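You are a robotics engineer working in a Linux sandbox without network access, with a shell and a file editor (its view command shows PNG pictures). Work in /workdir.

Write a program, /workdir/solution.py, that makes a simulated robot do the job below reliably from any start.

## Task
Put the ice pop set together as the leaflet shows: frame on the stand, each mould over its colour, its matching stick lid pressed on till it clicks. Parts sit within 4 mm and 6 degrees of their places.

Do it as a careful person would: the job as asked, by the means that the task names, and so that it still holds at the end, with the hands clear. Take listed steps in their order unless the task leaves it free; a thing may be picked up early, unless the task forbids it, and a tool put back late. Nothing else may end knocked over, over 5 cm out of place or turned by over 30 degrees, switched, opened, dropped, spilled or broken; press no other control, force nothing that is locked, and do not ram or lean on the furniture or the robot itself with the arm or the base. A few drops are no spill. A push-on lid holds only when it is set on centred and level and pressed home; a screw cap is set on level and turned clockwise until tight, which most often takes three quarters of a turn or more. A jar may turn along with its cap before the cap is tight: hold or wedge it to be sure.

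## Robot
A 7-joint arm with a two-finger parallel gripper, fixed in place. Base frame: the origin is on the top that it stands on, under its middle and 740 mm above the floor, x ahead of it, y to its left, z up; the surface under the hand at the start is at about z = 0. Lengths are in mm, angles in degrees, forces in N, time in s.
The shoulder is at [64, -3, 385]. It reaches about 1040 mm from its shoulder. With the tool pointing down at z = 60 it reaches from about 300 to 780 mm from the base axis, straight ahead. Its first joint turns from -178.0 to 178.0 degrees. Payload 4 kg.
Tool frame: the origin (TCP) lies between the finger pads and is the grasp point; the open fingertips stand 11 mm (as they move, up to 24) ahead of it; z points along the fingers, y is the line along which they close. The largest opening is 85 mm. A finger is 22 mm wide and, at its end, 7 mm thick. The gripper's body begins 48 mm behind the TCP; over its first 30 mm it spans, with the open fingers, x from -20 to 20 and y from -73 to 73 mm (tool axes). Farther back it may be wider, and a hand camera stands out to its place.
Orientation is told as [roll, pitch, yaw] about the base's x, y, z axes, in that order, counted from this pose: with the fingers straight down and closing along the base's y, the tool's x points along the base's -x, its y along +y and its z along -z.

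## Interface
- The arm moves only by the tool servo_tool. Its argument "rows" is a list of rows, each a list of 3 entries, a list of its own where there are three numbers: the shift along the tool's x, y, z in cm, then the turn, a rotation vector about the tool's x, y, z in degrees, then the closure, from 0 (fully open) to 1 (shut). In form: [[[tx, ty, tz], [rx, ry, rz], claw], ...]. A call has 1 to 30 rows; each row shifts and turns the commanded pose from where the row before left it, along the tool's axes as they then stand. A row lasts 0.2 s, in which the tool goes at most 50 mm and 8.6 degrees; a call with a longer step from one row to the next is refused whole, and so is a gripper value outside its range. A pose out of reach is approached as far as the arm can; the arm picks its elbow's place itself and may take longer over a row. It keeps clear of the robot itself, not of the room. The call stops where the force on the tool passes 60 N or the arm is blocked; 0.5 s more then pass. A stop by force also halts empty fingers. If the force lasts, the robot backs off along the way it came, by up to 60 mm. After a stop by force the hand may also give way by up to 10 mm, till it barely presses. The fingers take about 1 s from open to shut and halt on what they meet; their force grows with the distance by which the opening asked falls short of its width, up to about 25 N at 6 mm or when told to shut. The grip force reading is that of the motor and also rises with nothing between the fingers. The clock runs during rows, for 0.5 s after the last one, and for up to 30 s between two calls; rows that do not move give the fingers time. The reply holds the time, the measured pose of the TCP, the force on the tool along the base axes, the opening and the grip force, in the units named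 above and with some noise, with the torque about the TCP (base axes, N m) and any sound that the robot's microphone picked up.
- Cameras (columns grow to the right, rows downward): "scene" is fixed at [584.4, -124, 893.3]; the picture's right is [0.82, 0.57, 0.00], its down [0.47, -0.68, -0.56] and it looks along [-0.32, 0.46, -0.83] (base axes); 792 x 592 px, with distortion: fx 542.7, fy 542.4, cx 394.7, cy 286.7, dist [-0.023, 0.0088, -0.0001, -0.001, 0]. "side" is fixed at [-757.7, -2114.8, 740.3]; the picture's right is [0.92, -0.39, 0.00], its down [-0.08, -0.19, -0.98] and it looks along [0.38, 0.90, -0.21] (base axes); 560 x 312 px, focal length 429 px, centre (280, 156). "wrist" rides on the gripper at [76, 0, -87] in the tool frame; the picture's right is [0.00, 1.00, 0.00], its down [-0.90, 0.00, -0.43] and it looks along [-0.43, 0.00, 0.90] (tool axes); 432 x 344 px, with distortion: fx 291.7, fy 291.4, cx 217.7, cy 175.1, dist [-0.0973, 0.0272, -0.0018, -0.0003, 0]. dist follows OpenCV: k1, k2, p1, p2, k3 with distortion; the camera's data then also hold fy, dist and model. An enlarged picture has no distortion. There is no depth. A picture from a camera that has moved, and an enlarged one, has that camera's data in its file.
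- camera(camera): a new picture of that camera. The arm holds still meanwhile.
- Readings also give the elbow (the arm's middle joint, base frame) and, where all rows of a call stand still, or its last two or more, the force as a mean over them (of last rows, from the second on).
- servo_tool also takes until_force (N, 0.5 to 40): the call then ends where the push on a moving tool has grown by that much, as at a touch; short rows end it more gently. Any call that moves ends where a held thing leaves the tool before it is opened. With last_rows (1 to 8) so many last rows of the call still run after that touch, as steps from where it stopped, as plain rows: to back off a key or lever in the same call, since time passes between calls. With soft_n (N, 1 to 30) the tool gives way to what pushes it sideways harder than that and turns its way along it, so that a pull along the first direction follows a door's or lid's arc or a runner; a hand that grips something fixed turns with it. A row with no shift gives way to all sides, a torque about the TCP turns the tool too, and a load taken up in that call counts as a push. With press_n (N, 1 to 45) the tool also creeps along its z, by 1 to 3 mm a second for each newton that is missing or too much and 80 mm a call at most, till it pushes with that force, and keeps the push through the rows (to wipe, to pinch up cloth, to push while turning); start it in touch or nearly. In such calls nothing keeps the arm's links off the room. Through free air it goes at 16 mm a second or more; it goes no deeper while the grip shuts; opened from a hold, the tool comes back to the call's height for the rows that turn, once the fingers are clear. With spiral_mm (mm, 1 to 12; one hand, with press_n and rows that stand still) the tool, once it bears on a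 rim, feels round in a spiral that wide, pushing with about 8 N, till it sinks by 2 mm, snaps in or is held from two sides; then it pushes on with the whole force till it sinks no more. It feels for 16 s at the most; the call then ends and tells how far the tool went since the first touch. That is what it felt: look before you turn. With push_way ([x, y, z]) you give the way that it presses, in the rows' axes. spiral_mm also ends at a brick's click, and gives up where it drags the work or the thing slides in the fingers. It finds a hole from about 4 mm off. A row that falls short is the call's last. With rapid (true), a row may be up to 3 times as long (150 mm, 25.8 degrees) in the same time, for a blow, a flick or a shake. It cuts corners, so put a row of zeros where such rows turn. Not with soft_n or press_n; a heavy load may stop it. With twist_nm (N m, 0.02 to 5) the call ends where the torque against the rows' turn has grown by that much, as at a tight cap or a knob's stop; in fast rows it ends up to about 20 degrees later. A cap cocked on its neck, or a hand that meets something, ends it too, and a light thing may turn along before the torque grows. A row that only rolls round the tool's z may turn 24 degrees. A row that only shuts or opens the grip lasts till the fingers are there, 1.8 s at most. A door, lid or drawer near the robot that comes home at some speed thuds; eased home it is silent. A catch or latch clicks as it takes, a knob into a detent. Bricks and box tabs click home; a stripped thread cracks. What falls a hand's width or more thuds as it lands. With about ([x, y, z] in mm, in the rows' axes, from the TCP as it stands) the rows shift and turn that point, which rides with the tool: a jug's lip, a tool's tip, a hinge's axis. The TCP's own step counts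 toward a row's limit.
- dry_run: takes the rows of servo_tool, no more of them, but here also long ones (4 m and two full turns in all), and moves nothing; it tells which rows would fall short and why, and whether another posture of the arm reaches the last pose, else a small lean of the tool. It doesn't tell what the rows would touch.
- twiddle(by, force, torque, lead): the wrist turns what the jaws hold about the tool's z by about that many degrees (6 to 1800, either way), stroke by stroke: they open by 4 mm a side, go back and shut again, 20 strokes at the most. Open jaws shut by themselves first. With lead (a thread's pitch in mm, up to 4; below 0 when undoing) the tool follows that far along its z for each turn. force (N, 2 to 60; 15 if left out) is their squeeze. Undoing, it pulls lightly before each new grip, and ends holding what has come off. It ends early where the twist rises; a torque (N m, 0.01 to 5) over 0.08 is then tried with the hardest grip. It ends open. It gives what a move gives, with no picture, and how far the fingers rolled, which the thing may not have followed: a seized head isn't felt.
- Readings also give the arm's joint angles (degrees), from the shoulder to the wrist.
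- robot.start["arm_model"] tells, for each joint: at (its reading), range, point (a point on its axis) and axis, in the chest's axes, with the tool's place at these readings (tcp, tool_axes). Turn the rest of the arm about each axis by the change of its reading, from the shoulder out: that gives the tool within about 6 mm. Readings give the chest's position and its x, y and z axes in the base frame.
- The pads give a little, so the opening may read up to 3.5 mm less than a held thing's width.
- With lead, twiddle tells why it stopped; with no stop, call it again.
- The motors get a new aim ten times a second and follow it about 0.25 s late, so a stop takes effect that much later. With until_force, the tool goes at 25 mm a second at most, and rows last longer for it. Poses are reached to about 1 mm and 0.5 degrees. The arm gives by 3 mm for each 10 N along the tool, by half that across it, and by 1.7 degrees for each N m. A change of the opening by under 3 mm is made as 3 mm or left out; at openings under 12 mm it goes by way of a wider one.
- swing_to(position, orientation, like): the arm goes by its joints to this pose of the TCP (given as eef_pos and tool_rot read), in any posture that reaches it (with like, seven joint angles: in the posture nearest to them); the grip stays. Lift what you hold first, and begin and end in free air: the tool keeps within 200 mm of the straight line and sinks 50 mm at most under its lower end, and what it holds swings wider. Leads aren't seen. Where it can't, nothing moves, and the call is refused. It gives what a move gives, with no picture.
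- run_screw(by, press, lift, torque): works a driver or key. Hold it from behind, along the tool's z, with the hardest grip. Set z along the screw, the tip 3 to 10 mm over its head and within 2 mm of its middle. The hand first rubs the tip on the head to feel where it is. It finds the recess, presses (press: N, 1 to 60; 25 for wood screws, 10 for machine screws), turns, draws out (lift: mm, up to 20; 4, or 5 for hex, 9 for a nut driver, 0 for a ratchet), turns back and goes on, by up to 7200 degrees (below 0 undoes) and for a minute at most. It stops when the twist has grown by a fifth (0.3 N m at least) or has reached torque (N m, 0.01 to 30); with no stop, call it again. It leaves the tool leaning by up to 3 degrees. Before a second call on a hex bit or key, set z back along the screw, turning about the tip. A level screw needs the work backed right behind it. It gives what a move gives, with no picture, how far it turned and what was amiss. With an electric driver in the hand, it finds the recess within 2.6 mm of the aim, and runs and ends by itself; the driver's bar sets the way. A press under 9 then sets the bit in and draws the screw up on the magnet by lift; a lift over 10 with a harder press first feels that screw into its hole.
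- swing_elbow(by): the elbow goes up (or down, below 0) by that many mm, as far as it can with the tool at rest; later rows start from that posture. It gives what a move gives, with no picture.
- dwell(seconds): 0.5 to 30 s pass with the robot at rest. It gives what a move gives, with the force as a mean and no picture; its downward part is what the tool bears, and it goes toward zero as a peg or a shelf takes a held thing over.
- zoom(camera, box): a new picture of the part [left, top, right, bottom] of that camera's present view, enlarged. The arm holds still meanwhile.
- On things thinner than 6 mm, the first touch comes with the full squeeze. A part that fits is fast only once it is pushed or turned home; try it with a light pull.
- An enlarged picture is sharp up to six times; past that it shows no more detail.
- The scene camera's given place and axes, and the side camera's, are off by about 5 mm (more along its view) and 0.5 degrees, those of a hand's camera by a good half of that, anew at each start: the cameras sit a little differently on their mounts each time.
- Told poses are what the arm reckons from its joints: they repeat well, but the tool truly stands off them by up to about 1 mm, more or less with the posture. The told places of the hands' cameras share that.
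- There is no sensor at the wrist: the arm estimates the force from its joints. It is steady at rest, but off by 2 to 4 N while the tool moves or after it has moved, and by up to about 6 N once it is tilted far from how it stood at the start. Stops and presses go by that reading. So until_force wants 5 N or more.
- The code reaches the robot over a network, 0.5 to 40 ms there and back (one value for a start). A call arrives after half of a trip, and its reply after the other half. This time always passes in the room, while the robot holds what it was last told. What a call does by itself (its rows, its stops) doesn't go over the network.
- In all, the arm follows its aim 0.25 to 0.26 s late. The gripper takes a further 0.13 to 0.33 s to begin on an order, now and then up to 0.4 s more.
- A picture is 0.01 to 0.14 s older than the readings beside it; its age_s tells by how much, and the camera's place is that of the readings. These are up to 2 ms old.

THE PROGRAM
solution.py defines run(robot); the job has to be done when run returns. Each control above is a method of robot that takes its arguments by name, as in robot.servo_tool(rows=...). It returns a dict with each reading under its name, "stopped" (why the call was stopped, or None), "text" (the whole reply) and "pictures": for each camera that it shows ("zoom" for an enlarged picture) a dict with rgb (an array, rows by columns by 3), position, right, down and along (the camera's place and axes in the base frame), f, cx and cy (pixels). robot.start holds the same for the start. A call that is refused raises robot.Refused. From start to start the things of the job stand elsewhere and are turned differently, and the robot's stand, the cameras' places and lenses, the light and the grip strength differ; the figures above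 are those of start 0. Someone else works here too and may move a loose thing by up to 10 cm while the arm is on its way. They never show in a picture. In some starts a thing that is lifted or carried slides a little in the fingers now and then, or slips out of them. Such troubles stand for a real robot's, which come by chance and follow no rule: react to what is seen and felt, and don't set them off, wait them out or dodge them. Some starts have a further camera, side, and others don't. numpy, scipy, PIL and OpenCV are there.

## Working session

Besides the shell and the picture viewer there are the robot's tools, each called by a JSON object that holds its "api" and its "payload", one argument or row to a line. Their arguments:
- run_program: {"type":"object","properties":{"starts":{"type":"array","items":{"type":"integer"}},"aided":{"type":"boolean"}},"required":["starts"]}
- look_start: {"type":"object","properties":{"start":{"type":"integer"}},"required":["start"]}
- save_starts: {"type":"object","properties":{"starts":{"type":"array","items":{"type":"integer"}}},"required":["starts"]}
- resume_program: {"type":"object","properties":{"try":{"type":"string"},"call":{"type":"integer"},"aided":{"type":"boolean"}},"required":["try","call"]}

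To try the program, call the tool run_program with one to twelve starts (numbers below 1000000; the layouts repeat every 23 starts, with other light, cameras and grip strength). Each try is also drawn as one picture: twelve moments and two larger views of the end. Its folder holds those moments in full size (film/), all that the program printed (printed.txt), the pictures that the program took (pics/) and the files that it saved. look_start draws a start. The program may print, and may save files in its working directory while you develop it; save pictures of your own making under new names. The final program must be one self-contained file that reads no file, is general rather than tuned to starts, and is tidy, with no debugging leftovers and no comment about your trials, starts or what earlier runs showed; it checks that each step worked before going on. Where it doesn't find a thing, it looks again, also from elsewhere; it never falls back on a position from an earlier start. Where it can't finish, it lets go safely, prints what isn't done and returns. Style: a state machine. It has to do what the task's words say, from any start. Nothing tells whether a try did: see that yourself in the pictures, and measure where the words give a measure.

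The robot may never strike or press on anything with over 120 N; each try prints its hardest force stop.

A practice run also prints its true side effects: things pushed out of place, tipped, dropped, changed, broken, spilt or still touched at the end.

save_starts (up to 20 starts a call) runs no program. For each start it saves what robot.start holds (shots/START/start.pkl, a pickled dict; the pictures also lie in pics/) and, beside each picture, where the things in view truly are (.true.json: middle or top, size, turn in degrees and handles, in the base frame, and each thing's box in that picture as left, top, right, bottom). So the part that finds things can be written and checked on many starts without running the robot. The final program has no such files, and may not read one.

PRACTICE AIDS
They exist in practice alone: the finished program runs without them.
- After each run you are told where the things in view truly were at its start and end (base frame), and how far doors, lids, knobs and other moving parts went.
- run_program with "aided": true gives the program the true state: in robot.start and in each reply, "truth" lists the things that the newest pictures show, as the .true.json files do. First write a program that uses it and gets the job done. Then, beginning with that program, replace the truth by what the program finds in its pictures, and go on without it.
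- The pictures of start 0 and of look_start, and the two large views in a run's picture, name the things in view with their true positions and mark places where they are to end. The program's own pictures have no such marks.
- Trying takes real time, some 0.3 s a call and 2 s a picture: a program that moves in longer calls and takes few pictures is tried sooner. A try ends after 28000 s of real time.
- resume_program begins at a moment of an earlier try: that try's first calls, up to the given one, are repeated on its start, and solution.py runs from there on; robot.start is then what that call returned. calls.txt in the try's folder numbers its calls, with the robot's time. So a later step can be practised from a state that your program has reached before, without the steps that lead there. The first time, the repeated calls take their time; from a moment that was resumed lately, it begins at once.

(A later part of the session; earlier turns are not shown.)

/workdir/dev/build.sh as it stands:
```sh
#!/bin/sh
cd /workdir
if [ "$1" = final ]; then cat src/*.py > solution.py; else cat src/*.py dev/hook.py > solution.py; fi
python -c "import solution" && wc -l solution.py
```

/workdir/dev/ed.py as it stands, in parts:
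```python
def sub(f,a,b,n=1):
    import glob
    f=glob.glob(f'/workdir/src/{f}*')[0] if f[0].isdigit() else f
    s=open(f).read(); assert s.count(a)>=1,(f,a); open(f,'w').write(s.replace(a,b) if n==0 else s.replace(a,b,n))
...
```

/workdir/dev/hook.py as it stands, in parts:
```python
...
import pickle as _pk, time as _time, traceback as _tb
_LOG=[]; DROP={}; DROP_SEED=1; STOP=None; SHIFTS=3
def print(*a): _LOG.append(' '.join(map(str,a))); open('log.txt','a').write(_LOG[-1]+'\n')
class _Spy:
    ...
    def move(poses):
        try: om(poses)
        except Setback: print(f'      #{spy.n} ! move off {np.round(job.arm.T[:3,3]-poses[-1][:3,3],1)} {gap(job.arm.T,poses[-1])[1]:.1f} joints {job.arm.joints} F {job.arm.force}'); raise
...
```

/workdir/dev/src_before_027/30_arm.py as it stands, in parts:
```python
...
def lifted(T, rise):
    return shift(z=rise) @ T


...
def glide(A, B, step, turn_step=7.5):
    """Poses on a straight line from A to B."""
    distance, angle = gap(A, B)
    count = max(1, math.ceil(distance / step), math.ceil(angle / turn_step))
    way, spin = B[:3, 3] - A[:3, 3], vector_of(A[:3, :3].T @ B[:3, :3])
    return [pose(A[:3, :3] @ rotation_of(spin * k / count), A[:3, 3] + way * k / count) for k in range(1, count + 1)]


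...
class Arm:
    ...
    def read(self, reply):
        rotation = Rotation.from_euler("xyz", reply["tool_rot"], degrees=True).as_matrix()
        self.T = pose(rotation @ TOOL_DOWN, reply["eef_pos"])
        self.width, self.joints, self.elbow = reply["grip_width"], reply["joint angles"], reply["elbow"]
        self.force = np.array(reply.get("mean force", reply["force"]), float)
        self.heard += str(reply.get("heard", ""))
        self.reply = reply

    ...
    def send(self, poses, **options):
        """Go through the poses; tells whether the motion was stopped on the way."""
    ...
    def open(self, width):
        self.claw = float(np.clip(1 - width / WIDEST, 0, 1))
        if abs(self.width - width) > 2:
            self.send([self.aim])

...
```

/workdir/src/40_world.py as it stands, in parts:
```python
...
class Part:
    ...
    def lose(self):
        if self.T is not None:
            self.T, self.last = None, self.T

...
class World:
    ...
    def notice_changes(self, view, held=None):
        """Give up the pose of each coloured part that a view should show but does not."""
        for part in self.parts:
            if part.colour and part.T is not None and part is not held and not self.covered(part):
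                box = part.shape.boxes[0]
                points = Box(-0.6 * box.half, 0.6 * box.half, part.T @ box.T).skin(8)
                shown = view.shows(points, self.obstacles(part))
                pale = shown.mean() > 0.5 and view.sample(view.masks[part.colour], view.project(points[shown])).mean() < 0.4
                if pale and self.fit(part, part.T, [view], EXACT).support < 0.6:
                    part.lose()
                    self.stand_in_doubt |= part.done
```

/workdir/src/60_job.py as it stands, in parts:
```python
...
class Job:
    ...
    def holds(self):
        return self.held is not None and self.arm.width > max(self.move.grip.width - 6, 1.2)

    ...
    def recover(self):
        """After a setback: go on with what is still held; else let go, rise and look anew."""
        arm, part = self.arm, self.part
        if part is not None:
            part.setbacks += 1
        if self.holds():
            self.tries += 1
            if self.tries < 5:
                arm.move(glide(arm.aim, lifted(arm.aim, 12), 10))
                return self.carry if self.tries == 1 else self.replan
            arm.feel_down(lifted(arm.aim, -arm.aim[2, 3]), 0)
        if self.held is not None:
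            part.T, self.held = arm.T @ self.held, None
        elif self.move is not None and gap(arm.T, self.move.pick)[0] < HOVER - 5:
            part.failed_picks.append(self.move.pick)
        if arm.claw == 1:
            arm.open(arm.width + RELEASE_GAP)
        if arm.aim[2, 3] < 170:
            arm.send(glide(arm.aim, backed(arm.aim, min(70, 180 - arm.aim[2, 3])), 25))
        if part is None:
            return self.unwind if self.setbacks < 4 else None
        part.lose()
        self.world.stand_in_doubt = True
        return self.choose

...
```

```bash
cd /workdir; awk '/#3[0-9] /,/#20[0-9] /' runs/027_start8/log.txt | cut -c1-230 | head -60; echo ======; awk '/#4[0-9] /,/#9[0-9] /' runs/027_start2/log.txt | cut -c1-230 | head -20
```

```text
#37 34s cpu14 survey leaflet [ 211.7 -110.     0.     0.    -0.    -0.2]
      frame [454.  220.6  34.4] y89.7 t0.1 ERR [-1.   0.6  0.4] -0.3 tilt 0
      yellow mould [470.7 570.7  56.7] y108.6 t0.0 ERR [-1.3 -0.3 -0.3] -0.4 tilt 0
      orange mould [204.6 474.4  56.6] y86.5 t0.1 ERR [-2.4  0.4 -0.4] -0.5 tilt 0
      red mould [399.8 690.5  11.4] y-173.0 t89.0 ERR [-0.2 -0.5  0.4] -0.0 tilt 89
      purple mould [258.7 393.9  56.6] y109.5 t0.1 ERR [-2.3 -0.1 -0.4] -0.5 tilt 0
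      blue mould [325.9 691.4  21.4] y99.4 t89.0 ERR [-0.1  0.4  0.4] 1.4 tilt 89
      green mould [515.8 502.3  56.6] y37.8 t0.0 ERR [-1.2 -0.7 -0.4] -0.2 tilt 0
      yellow lid [369.1 -14.2  66.2] y90.2 t0.0 ERR [-0.9  0.8  0.2] 0.2 tilt 0
      orange lid [443.8 -14.5  66.3] y89.7 t0.0 ERR [-1.2  0.5  0.3] -0.3 tilt 0
      red lid [293.9 -98.5  66.1] y89.4 t0.0 ERR [-1.1  1.5  0.1] -0.6 tilt 0
      purple lid [368.6 -98.9  66.2] y89.7 t0.0 ERR [-1.4  1.1  0.2] -0.3 tilt 0
      blue lid [294.5 -13.7  66.1] y89.6 t0.0 ERR [-0.5  1.3  0.1] -0.4 tilt 0
      green lid [443.7 -99.4  66.1] y89.9 t0.0 ERR [-1.3  0.6  0.1] -0.1 tilt 0
#38 34s cpu0 plan frame w12 lean0 open34 c4 final True [274. 220.  67.]
      #38 INJECTED stand belief shift 70 at 192, held False
#42 53s cpu0 approach [454.4 220.4  34.3] y89.7 t0.1 ERR [-0.6  0.4  0.3] -0.3 tilt 0 0.98/0.58
#46 57s cpu0 take w11.9 bias [-0.4  0.2 -0.4 -0.1 -0.3  0.1] 0.97/0.34
#51 62s cpu0 carry slid [ 0.1  0.1 -0.   0.1 -0.1  0. ] [205.4 206.3  96.3] y79.4 t0.2 ERR [0.4 1.3 0.3] -0.6 tilt 0 0.78/0.34
#57 69s cpu0 carry slid [-0.1 -0.   0.  -0.   0.   0. ] [455.3 220.3  58.4] y89.6 t0.2 ERR [-0.7  1.3  0.4] -0.4 tilt 0 0.97/0.34
#58 71s cpu0 lower left [ 0.6 -0.  -0.3] F [ 0.2 -0.7 -0.3]
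#61 73s cpu0 check [454.8 219.6  34.4] y89.5 t0.1 ERR [-1.2  0.6  0.4] -0.5 tilt 0 0.98/0.48
#68 80s cpu0 review stand [274.1 219.7  22.3  -0.   -0.  -90.3] true [275.0, 220.0, 43.0] frame [454.8 219.6  34.4] y89.5 t0.1 ERR [-1.2  0.6  0.4] -0.5 tilt 0
#69 80s cpu0 plan frame w12 lean0 open34 c4 final True [274. 220.  66.]
#73 86s cpu0 approach [455.1 219.5  34.4] y89.5 t0.2 ERR [-0.9  0.5  0.4] -0.5 tilt 0 0.98/0.58
#77 90s cpu0 take w11.9 bias [ 0.   0.1 -0.1 -0.1  0.1  0.1] 0.97/0.34
      #79 ! stopped in row 2: the held thing left the tool; the commanded pose is now the measured one {} [454.8, 219.7, 133.5] [-0.6, 0.8, -0.4] 0.0
      #79 ! move off [-0.3  0.2  0.6] 0.2 joints [41.1, 41.7, 18.0, 105.2, -19.7, 36.4, 78.0] F [-0.6  0.8 -0.4]
carry: stopped in row 2: the held thing left the tool
#87 98s cpu0 review stand [273.9 220.3  22.6  -0.    0.  -90.2] true [275.0, 220.0, 43.0] frame lost
#99 107s cpu2 choose frame [454.3 219.9  34.3] y89.9 t0.0 ERR [-0.7 -0.1  0.3] -0.1 tilt 0 0.59/0.91 0.55/1.00 0.98/1.00
#100 107s cpu0 plan frame w12 lean0 open34 c4 final True [274. 220.  67.]
#104 111s cpu0 approach [454.7 220.1  34.4] y89.9 t0.1 ERR [-0.3  0.1  0.4] -0.1 tilt 0 0.98/0.57
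#108 115s cpu0 take w11.9 bias [-0.1  0.2 -0.3  0.1  0.1  0.1] 0.97/0.34
      #110 ! stopped in row 2: the held thing left the tool; the commanded pose is now the measured one {} [454.8, 221.0, 132.5] [0.2, 0.4, 0.1] 0.0
      #110 ! move off [ 0.1  0.9 -0.3] 0.2 joints [42.7, 41.9, 20.1, 105.5, -22.3, 36.4, 80.8] F [0.2 0.4 0.1]
carry: stopped in row 2: the held thing left the tool
#118 123s cpu0 review stand [273.7 220.3  22.7   0.    0.  -90.2] true [275.0, 220.0, 43.0] frame lost
#130 134s cpu2 choose frame [453.2 219.   34.4] y91.0 t0.0 ERR [-0.8  0.   0.4] 0.0 tilt 0 0.54/1.00 0.56/0.91 0.96/1.00
#131 134s cpu0 plan frame w12 lean0 open34 c4 final True [274. 220.  67.]
#135 138s cpu0 approach [453.6 219.1  34.5] y91.0 t0.1 ERR [-0.4  0.1  0.5] -0.0 tilt 0 0.98/0.57
#139 142s cpu0 take w11.9 bias [ 0.5  0.2 -0.1  0.1 -0.1  0.1] 0.97/0.34
#145 146s cpu0 carry slid [ 0.1  0.  -0.1  0.  -0.1  0. ] [274.1 220.6  96.9] y89.9 t0.1 ERR [ 0.1 -0.4 -0.1] -0.1 tilt 0 0.86/0.34
#146 148s cpu0 lower left [ 0.1  0.2 -0.4] F [-0.5 -0.8  0.6]
#149 150s cpu0 check [275.1 220.8  72.5] y89.6 t0.1 ERR [ 0.1 -0.2  0.5] -0.4 tilt 0 0.96/0.49
#150 150s cpu2 plan yellow mould w24 lean8 open46 c11 final True [311. 153.  23.]
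#155 157s cpu0 approach [470.9 571.6  56.7] y108.9 t0.0 ERR [-1.1  0.6 -0.3] -0.1 tilt 0 0.96/1.00
#159 162s cpu0 take w23.5 bias [ 0.5  0.1 -0.4  0.1  0.2  0. ] 0.94/0.61
#165 168s cpu0 carry slid [ 0.6  0.  -8.6  0.  -0.2  0. ] [310.8 152.1 130.1] y89.7 t0.2 ERR [-1.2 -0.9 -0.9] -0.3 tilt 0 0.94/0.55
#167 172s cpu0 lower left [-0.2  0.4 -1.2] F [0.  0.9 0.3]
#170 174s cpu0 check [310.9 154.6  65.2] y89.7 t0.0 ERR [-0.1  0.6  0.2] -0.3 tilt 0 0.96/1.00
#171 174s cpu0 plan orange mould w24 lean0 open46 c3 final True [311. 221.  23.]
#176 179s cpu0 approach [206.5 474.   56.7] y86.4 t0.0 ERR [-0.5  0.  -0.3] -0.6 tilt 0 0.95/1.00
#180 184s cpu0 take w23.5 bias [ 0.3  0.1  0.1  0.   0.1 -0. ] 0.93/0.58
      #183 ! stopped in row 4: the held thing left the tool; the commanded pose is now the measured one {'heard': 'thud'} [276.7, 367.9, 210.8] [-0.1, 1.6, 0.9] 0.0
      #183 ! move off [-34.7 146.5  -0.5] 1.7 joints [82.4, 32.8, 33.8, 107.4, -24.6, 47.2, 52.2] F [-0.1  1.6  0.9]
carry: stopped in row 4: the held thing left the tool
      #187 ! MOVED purple pop mould [261.0, 394.0, 57.0] y110.0 t0 -> [282.0, 389.0, 57.0] y53.0 t0
#190 193s cpu1 review stand [274.7 220.2  22.7   0.    0.  -90.3] true [275.0, 220.0, 43.0] frame [275.2 221.1  72.9] y89.8 t0.0 ERR [-0.8  0.1  0.9] -0.2 tilt 0
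      #193 gone {'purple mould'}
======
#42 53s cpu0 approach [404.6 369.9  34. ] y90.1 t0.0 ERR [-0.4 -0.1 -0. ] 0.1 tilt 0 0.97/0.58
#46 58s cpu0 take w12.1 bias [ 0.9 -0.   0.2  0.1  0.  -0.1] 0.96/0.37
      #46 INJECTED stand belief shift 33 at 151, held True
#51 62s cpu0 carry slid [-2.1  0.1 -0.1  0.2  6.1  0. ] [195.8 386.4  97. ] y90.0 t6.6 ERR [-0.2 -0.6 -0. ] -0.0 tilt 7 0.84/0.36
      #54 ! stopped in row 6: the held thing left the tool; the commanded pose is now the measured one {} [404.2, 371.7, 149.4] [-1.5, 0.2, 0.2] 0.0
      #54 ! move off [-0.3 -0.8  0.1] 0.3 joints [51.5, 46.3, 3.5, 87.7, 1.8, 50.6, 39.7] F [-1.5  0.2  0.2]
carry: stopped in row 6: the held thing left the tool
#62 71s cpu0 review stand [224.6 370.1  22.1   0.    0.  -90. ] true [225.0, 370.0, 43.0] frame lost
#74 81s cpu1 choose frame [341.2 387.4  33.7] y86.9 t0.0 ERR [-0.8 -0.6 -0.3] -0.1 tilt 0 0.55/0.98 0.29/0.74 0.95/1.00
#75 81s cpu0 plan frame w12 lean0 open34 c2 final True [225. 370.  66.]
#79 86s cpu0 approach [341.2 387.5  33.7] y86.8 t0.1 ERR [-0.8 -0.5 -0.3] -0.2 tilt 0 0.93/0.57
#83 90s cpu0 take w12.1 bias [ 0.  -0.   1.   0.  -0.1  0. ] 0.87/0.37
#89 95s cpu0 carry slid [ 0.1  0.1 -0.2  0.1  0.  -0. ] [224.4 370.5  96. ] y90.1 t0.1 ERR [-0.6  0.5  1. ] 0.1 tilt 0 0.87/0.37
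#90 97s cpu0 lower left [-0.6  0.2  0.7] F [-0.7  0.   2.6]
```

```bash
cd /workdir; grep -B5 -A1 "held thing left the tool; the" runs/027_start{2,5,11}/log.txt | cut -c1-250; grep -B4 "held thing left the tool; the" runs/027_start8/log.txt | tail -5 | cut -c1-250
```

```text
runs/027_start2/log.txt-#38 31s cpu0 plan frame w12 lean0 open34 c3 final True [225. 370.  66.]
runs/027_start2/log.txt-#42 53s cpu0 approach [404.6 369.9  34. ] y90.1 t0.0 ERR [-0.4 -0.1 -0. ] 0.1 tilt 0 0.97/0.58
runs/027_start2/log.txt-#46 58s cpu0 take w12.1 bias [ 0.9 -0.   0.2  0.1  0.  -0.1] 0.96/0.37
runs/027_start2/log.txt-      #46 INJECTED stand belief shift 33 at 151, held True
runs/027_start2/log.txt-#51 62s cpu0 carry slid [-2.1  0.1 -0.1  0.2  6.1  0. ] [195.8 386.4  97. ] y90.0 t6.6 ERR [-0.2 -0.6 -0. ] -0.0 tilt 7 0.84/0.36
runs/027_start2/log.txt:      #54 ! stopped in row 6: the held thing left the tool; the commanded pose is now the measured one {} [404.2, 371.7, 149.4] [-1.5, 0.2, 0.2] 0.0
runs/027_start2/log.txt-      #54 ! move off [-0.3 -0.8  0.1] 0.3 joints [51.5, 46.3, 3.5, 87.7, 1.8, 50.6, 39.7] F [-1.5  0.2  0.2]
--
runs/027_start2/log.txt-#262 271s cpu0 press 5 calls snap left [0.7 0.8 1.1]
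runs/027_start2/log.txt-#265 273s cpu0 check [261.2 301.8  93.3] y90.0 t0.0 ERR [ 0.2 -0.2 -0.7] 0.0 tilt 0 0.89/0.90
runs/027_start2/log.txt-#266 273s cpu0 plan orange lid w12 lean0 open34 c14 final True [260. 370. 107.]
runs/027_start2/log.txt-#270 276s cpu0 approach [394.5 135.   66.1] y90.1 t0.0 ERR [-0.5 -0.   0.1] 0.1 tilt 0 0.92/0.98
runs/027_start2/log.txt-#274 280s cpu0 take w12.1 bias [-0.8  0.   0.5 -0.   0.   0. ] 0.92/0.33
runs/027_start2/log.txt:      #277 ! stopped in row 8: the held thing left the tool; the commanded pose is now the measured one {} [260.3, 370.1, 225.5] [0.2, -1.6, 1.1] 0.0
runs/027_start2/log.txt-      #277 ! move off [ 0.1 -0.  -0.1] 0.3 joints [41.0, 31.7, -29.7, 105.9, 20.9, 47.9, 8.8] F [ 0.2 -1.6  1.1]
--
runs/027_start5/log.txt-      #277 INJECTED stand belief shift 26 at 78, held False
runs/027_start5/log.txt-#281 321s cpu0 approach [294.5 -99.6  66.1] y90.1 t0.0 ERR [-0.5  0.4  0.1] 0.1 tilt 0 0.95/0.95
runs/027_start5/log.txt-#285 325s cpu0 take w12.1 bias [-0.3 -0.   0.5  0.   0.3 -0. ] 0.95/0.33
runs/027_start5/log.txt-      #290 gone {'red mould'}
runs/027_start5/log.txt-#290 333s cpu3 carry slid [0. 0. 0. 0. 0. 0.] [312.7 316.9 166.5] y-85.3 t0.2 ERR [-0.3 -1.1  0.5] -0.3 tilt 0 0.09/0.67 0.08/0.77
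runs/027_start5/log.txt:      #293 ! stopped in row 16: the held thing left the tool; the commanded pose is now the measured one {'heard': 'thud'} [372.7, 34.8, 226.0] [0.4, 0.8, -0.2] 0.0
runs/027_start5/log.txt-      #293 ! move off [ 78.2 134.1   0.4] 73.0 joints [13.4, 17.2, 9.5, 126.0, -5.1, 37.1, -17.2] F [ 0.4  0.8 -0.2]
--
runs/027_start11/log.txt-#311 337s cpu0 press 1 calls snap left [0.8 0.5 1.7]
runs/027_start11/log.txt-#314 339s cpu0 check [260.6 269.3  93.6] y90.8 t0.1 ERR [-0.4  0.3 -0.4] 0.8 tilt 0 0.90/0.86
runs/027_start11/log.txt-#315 339s cpu0 plan red lid w12 lean24 open34 c42 final True [261. 338. 108.]
runs/027_start11/log.txt-#319 346s cpu0 approach [245.1 -49.5  66. ] y90.2 t0.0 ERR [ 0.1  0.5 -0. ] 0.2 tilt 0 0.95/0.75
runs/027_start11/log.txt-#323 350s cpu0 take w12.1 bias [-0.3 -0.1  0.  -0.  -0.8 -0. ] 0.90/0.29
runs/027_start11/log.txt:      #326 ! stopped in row 18: the held thing left the tool; the commanded pose is now the measured one {'heard': 'thud'} [339.3, 167.7, 228.3] [-0.5, -0.7, -1.2] 0.0
runs/027_start11/log.txt-      #326 ! move off [  78.4 -177.7   -0.7] 56.6 joints [21.5, 32.3, -15.2, 104.7, 8.8, 65.0, -7.2] F [-0.5 -0.7 -1.2]
#497 572s cpu0 check [268.2 135.6  94. ] y-104.0 t0.1 ERR [-0.8 -0.4 -0. ] 0.0 tilt 0 0.90/0.83
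#498 572s cpu0 plan orange lid w12 lean0 open34 c15 final True [284. 202. 108.]
#502 578s cpu0 approach [444.6 -14.6  66.2] y89.8 t0.0 ERR [-0.4  0.4  0.2] -0.2 tilt 0 0.94/1.00
#506 583s cpu0 take w11.9 bias [-0.3  0.2  0.9 -0.   0.1  0. ] 0.95/0.36
      #509 ! stopped in row 12: the held thing left the tool; the commanded pose is now the measured one {'heard': 'thud'} [383.4, 116.1, 225.7] [0.2, 1.3, -0.3] 0.0
```

```bash
cd /workdir; for r in $(ls runs | cut -d_ -f1 | sort -u); do n=0; tot=0; s=""; for d in runs/${r}_*; do [ -f $d/log.txt ] || continue; c=$(grep -c "held thing left the tool; the" $d/log.txt); tot=$((tot+1)); s="$s ${d#*start}:$c"; done; echo "$r ($tot):$s"; done; cat runs/027_start8/calls.txt | sed -n '74,80p' | cut -c1-420
```

```text
003 (0):
004 (0):
005 (0):
006 (0):
007 (0):
008 (0):
009 (0):
010 (12): 1:0 10:1 11:0 12:0 13:0 18:0 19:0 2:0 21:0 4:0 5:0 7:0
011 (12): 101:0 13:0 14:0 15:0 16:0 17:0 20:0 202:0 22:1 3:0 303:0 6:0
012 (8): 12:1 16:0 2:1 3:1 4:0 5:0 6:0 7:0
013 (0):
014 (6): 12:0 16:0 2:0 3:0 6:0 7:0
015 (6): 12:0 16:0 2:0 3:0 6:0 7:0
016 (6): 0:2 10:0 11:0 14:0 4:0 5:2
017 (0):
018 (6): 1:0 14:0 17:2 20:0 4:0 9:0
019 (12): 1001:0 123456:0 2517:0 33333:0 48211:0 57002:1 61234:0 654321:0 70707:0 777001:1 88123:0 91919:0
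020 (8): 12:0 13:1 15:0 2:0 3:0 6:0 7:0 777001:0
021 (1): 777001:0
022 (0):
023 (1): 777001:0
024 (1): 14:0
025 (1): 4:0
026 (0):
027 (6): 11:1 2:2 3:1 5:1 6:0 8:4
74 86.8 s servo_tool
75 88.7 s servo_tool
76 90.0 s servo_tool
77 90.0 s camera
78 90.1 s dry_run
79 91.2 s servo_tool
80 92.4 s servo_tool
```

```bash
cd /workdir; cat dev/ed.py; python - <<'E'
exec(open('dev/ed.py').read())
sub('60','''        arm, part = self.arm, self.part
        if part is not None:
            part.setbacks += 1
        if self.holds():
            self.tries += 1
            if self.tries < 5:
                arm.move(glide(arm.aim, lifted(arm.aim, 12), 10))
''','''        arm, part = self.arm, self.part
        if part is not None:
            part.setbacks += 1
            self.world.stand_in_doubt = True
        if self.holds():
            self.tries += 1
            if self.tries < 5:
                arm.send(glide(arm.aim, lifted(arm.aim, 12), 10))
                arm.aim = arm.T
''')
sub('60','''        part.lose()
        self.world.stand_in_doubt = True
        return self.choose
''','''        part.lose()
        return self.choose
''')
E
sed -i 's/SHIFTS=3/SHIFTS=0/' dev/hook.py; dev/build.sh; cat src/10_shapes.py
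```

```text
def sub(f,a,b,n=1):
    import glob
    f=glob.glob(f'/workdir/src/{f}*')[0] if f[0].isdigit() else f
    s=open(f).read(); assert s.count(a)>=1,(f,a); open(f,'w').write(s.replace(a,b) if n==0 else s.replace(a,b,n))
def between(f,a,b,new):
    import glob
    f=glob.glob(f'/workdir/src/{f}*')[0] if f[0].isdigit() else f
    s=open(f).read(); i=s.index(a); j=s.index(b,i) if b else len(s); open(f,'w').write(s[:i]+new+s[j:])
1901 solution.py
# -------------------------------------------------------------------------- shapes of the parts
# Each has its x along its wide side and its z up as it is put together.

SLOTS = [(x, y) for y in (36.0, -36.0) for x in (-68.0, 0.0, 68.0)]
PINS = [(x, y) for x in (-108.0, 108.0) for y in (-52.0, 52.0)]
FRAME_SEAT = 44.0       # the seated frame's top face over the stand's plate
PIN_TOP = 50.0
MOULD_HEIGHT = 85.0
STICK_LENGTH = 61.0     # from the underside of a lid's flange
PLUG_DEPTH = 8.0
STEP_ORDER = ("yellow", "orange", "red", "purple", "blue", "green")     # as in the leaflet


def rounded(half_x, half_y, radius, z=0.0, steps=5):
    """The corners of a rounded rectangle, anticlockwise."""
    ring = []
    for quarter, (sx, sy) in enumerate(((1, 1), (-1, 1), (-1, -1), (1, -1))):
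        for a in np.radians(90 * quarter + np.linspace(0, 90, steps)):
            ring.append((sx * (half_x - radius) + radius * math.cos(a),
                         sy * (half_y - radius) + radius * math.sin(a), z))
    return np.array(ring)


def rounded_block(half_x, half_y, low, high, radius):
    rings = []
    for a in np.radians((0, 45, 90)):
        inset, rise = radius * (1 - math.cos(a)), radius * (1 - math.sin(a))
        for z in (low + rise, high - rise):
            rings.append(rounded(half_x - inset, half_y - inset, radius - inset, z, 3))
    return np.unique(np.vstack(rings).round(3), axis=0)


def along_ring(ring, spacing):
    """Evenly spaced points on a closed polygon, and the polygon's direction at each."""
    closed = np.vstack([ring, ring[:1]])
    run = np.r_[0, np.cumsum(np.linalg.norm(np.diff(closed, axis=0), axis=1))]
    at = np.linspace(0, run[-1], max(8, int(run[-1] / spacing)), endpoint=False) + 0.01
    side = np.searchsorted(run, at) - 1
    way = unit(closed[side + 1] - closed[side])
    return closed[side] + way * (at - run[side])[:, None], way


def rims(rings, spacing, hole):
    """Edges of a flat face that looks along z: points, and the way off the face at each."""
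    points, ways = (np.vstack(v) for v in zip(*(along_ring(ring, spacing) for ring in rings)))
    return points, np.cross(ways, UP) * (-1 if hole else 1)


def sharp_rims(edges, eye):
    """Those edges of a face whose wall is turned away from the eye, so that they show sharply."""
    points, off = edges
    sight = unit(eye - points)
    keep = ((sight * off).sum(axis=1) < 0.03) & (sight[:, 2] > 0.25)
    return points[keep], np.cross(UP, off[keep]), off[keep]


class Stand:
    """Its origin is the middle of the plate's top. What is fitted are the six colour patches."""
    centre = np.zeros(3)
    posts = [Box((x - 7, y - 7, 0), (x + 7, y + 7, 38)) for x, y in PINS]
    pins = [Box((x - 3.5, y - 3.5, 38), (x + 3.5, y + 3.5, PIN_TOP)) for x, y in PINS]
    plate = Box((-120, -65, -8), (120, 65, 0))

    def __init__(self, slots):
        self.slots = slots
        around = np.linspace(0, 2 * math.pi, 40, endpoint=False)
        c, s = np.cos(around), np.sin(around)
        patch = np.c_[26 * c, 16 * s, 0 * c] / ((c ** 4 + s ** 4) ** 0.25)[:, None]
        self.patches = {colour: rims([patch + (*at, 0)], 5, False) for colour, at in slots.items()}

    def outlines(self, eye, spacing, colour):
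        return [(points, np.cross(UP, off), off, patch) for patch, (points, off) in self.patches.items()]


class Leaflet:
    """The leaning card. Its origin is the middle of its front edge; x points to its back."""
    centre = np.zeros(3)
    corners = np.array([[0, 210, 0], [0, -210, 0], [185, -210, 265], [185, 210, 265]], float)
    face = turn(y=-heading((185, 265)))
    boxes = [Box((0, -212, -12), (325, 212, 2), face), Box((0, -212, 0), (195, 212, 4)),
             Box((100, -212, 0), (195, 212, 140)), Box((170, -212, 0), (195, 212, 265))]

    def outlines(self, eye, spacing, colour):
        points, way = along_ring(self.corners, 8.0)
        return [(points, way, np.cross(self.face[:3, 2], way) * -1, None)]


# A part's holds are the ways to take it: the width, a cost, and where the jaws meet it, with y along
# their line and z towards the hand. Its rests are the attitudes in which it can lie. entry is how far
# above its place it is clear of what receives it.

ACROSS = turn(z=90)


class Frame:
    """Its origin is the middle of the plate's top face."""
    name, entry = "frame", 12.0
    centre = np.zeros(3)
    handle = Box((-38, -6, 0), (38, 6, 18))
    boxes = ([Box((-118, a, -6), (118, b, 0)) for a, b in ((-62, -48), (-24, 24), (48, 62))]
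             + [Box((a, -62, -6), (b, 62, 0)) for a, b in ((-118, -90), (-46, -22), (22, 46), (90, 118))] + [handle])
    skin = np.vstack([Box((-118, -62, -6), (118, 62, 0)).skin(9), handle.skin(9)])
    edges = [np.vstack(v) for v in zip(
        rims([rounded(22.25, 12.25, 5.2) + (x, y, 0) for x, y in SLOTS], 3.5, True),
        rims([rounded(4.25, 4.25, 4.24) + (x, y, 0) for x, y in PINS], 3.0, True),
        rims([rounded(118, 62, 0.5)], 6.0, False))]
    holds = [(12, 0, shift(z=13))]
    rests = [np.eye(4)]

    def outlines(self, eye, spacing, colour):
        points, way, off = sharp_rims(self.edges, eye)
        shown = ~self.handle.hides(eye, points)
        return [(points[shown], way[shown], off[shown], None)]


class Solid:
    """A coloured part made of convex pieces, each given by its corner points."""
    pieces = []
    centre = np.zeros(3)

    def outlines(self, eye, spacing, colour):
        ahead = unit(self.centre - eye)
        across = unit(np.cross(ahead, np.eye(3)[np.abs(ahead).argmin()]))
        axes = np.c_[across, np.cross(ahead, across), ahead]

        def flat(points):
            seen = (points - eye) @ axes
            return (seen[:, :2] / seen[:, 2:] * np.linalg.norm(self.centre - eye)).astype(np.float32)

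        rings = [piece[cv2.convexHull(flat(piece), returnPoints=False)[:, 0]] for piece in self.pieces]
        found = []
        for ring in rings:
            points, way = along_ring(ring, spacing)
            keep = np.linalg.norm(np.cross(way, unit(points - eye)), axis=1) > 0.2
            for other in rings:
                if other is not ring:
                    border = flat(other)
                    keep &= np.array([cv2.pointPolygonTest(border, p.tolist(), True) < -0.05 for p in flat(points)])
            found.append((points[keep], way[keep], (points - ring.mean(axis=0))[keep]))
        return [(*(np.vstack(v) for v in zip(*found)), colour)]


class Mould(Solid):
    """Its origin is the middle of its foot."""
    name, entry = "mould", FRAME_SEAT
    centre = np.array([0, 0, MOULD_HEIGHT / 2])
    pieces = [np.vstack([rounded(18.7, 8.7, 4.5), rounded(20.5, 10.5, 5.5, 2.8), rounded(21.6, 11.75, 6.3, MOULD_HEIGHT)])]
    boxes = [Box((-22, -12, 0), (22, 12, MOULD_HEIGHT))]
    skin = boxes[0].skin(8)
    mouth = rims([rounded(19.1, 9.2, 4.5, MOULD_HEIGHT)], 1.3, True)
    holds = [(24, 0, shift(z=72.5)), (44, 14, ACROSS @ shift(z=72.5)),
             (23, 30, shift(z=45)), (43, 30, ACROSS @ shift(z=45)),
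             (22, 36, shift(z=20)), (42, 36, ACROSS @ shift(z=20))]
    holds += [(43, 70, ACROSS @ shift(z=z)) for z in (4, 12, 28, 36, 54, 63, 81)]
    rests = [np.eye(4), turn(x=89), turn(y=89), turn(x=180)]

    def outlines(self, eye, spacing, colour):
        """Seen at a grazing angle the glossy walls lose their colour; then only the near end counts."""
        (points, way, off, _), = super().outlines(eye, spacing, colour)
        near_end = points[:, 2] > MOULD_HEIGHT - 0.5 if eye[2] > 0 else points[:, 2] < 3
        keep = near_end | (np.abs(unit(eye - points)[:, 2]) < 0.82)
        return [(points[keep], way[keep], off[keep], colour), (*sharp_rims(self.mouth, eye), None)]


class Lid(Solid):
    """Its origin is the middle of the flange's underside, which comes to lie on the mould's rim."""
    name, entry = "lid", STICK_LENGTH
    centre = np.array([0, 0, 5.0])
    pieces = [rounded_block(13, 6, 0, 33, 2.8), rounded_block(24.7, 14.75, -0.5, 3, 1.2),
              rounded_block(18.3, 8.3, -PLUG_DEPTH, 1, 1.4), rounded_block(6, 1.5, -STICK_LENGTH, -6, 1.2)]
    boxes = [Box(piece.min(axis=0), piece.max(axis=0)) for piece in pieces]
    skin = np.vstack([box.skin(7) for box in boxes])
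    holds = [(12, 0, shift(z=16)), (26, 12, ACROSS @ shift(z=16)),              # by the handle
             (12, 20, shift(z=24)), (26, 20, ACROSS @ shift(z=21)), (26, 28, ACROSS @ shift(z=26)),
             (30, 60, shift(z=2)), (50, 65, ACROSS @ shift(z=2)),               # round the flange
             (12, 45, ACROSS @ shift(z=-24)), (12, 55, ACROSS @ shift(z=-50))]  # by the stick
    holds += [(12, 60, shift(x=x, z=z)) for x in (-8, 8) for z in (14, 24)]     # by the handle's edge
    holds += [(4, 80, turn(z=side) @ shift(y=reach, z=1.25) @ turn(x=-90))      # by the flange's edge
              for side, reach in ((0, 11.75), (90, 21.7), (180, 11.75), (270, 21.7))]
    rests = [np.eye(4), turn(x=107), turn(y=111)]


LEAFLET, FRAME, MOULD, LID = Leaflet(), Frame(), Mould(), Lid()
```

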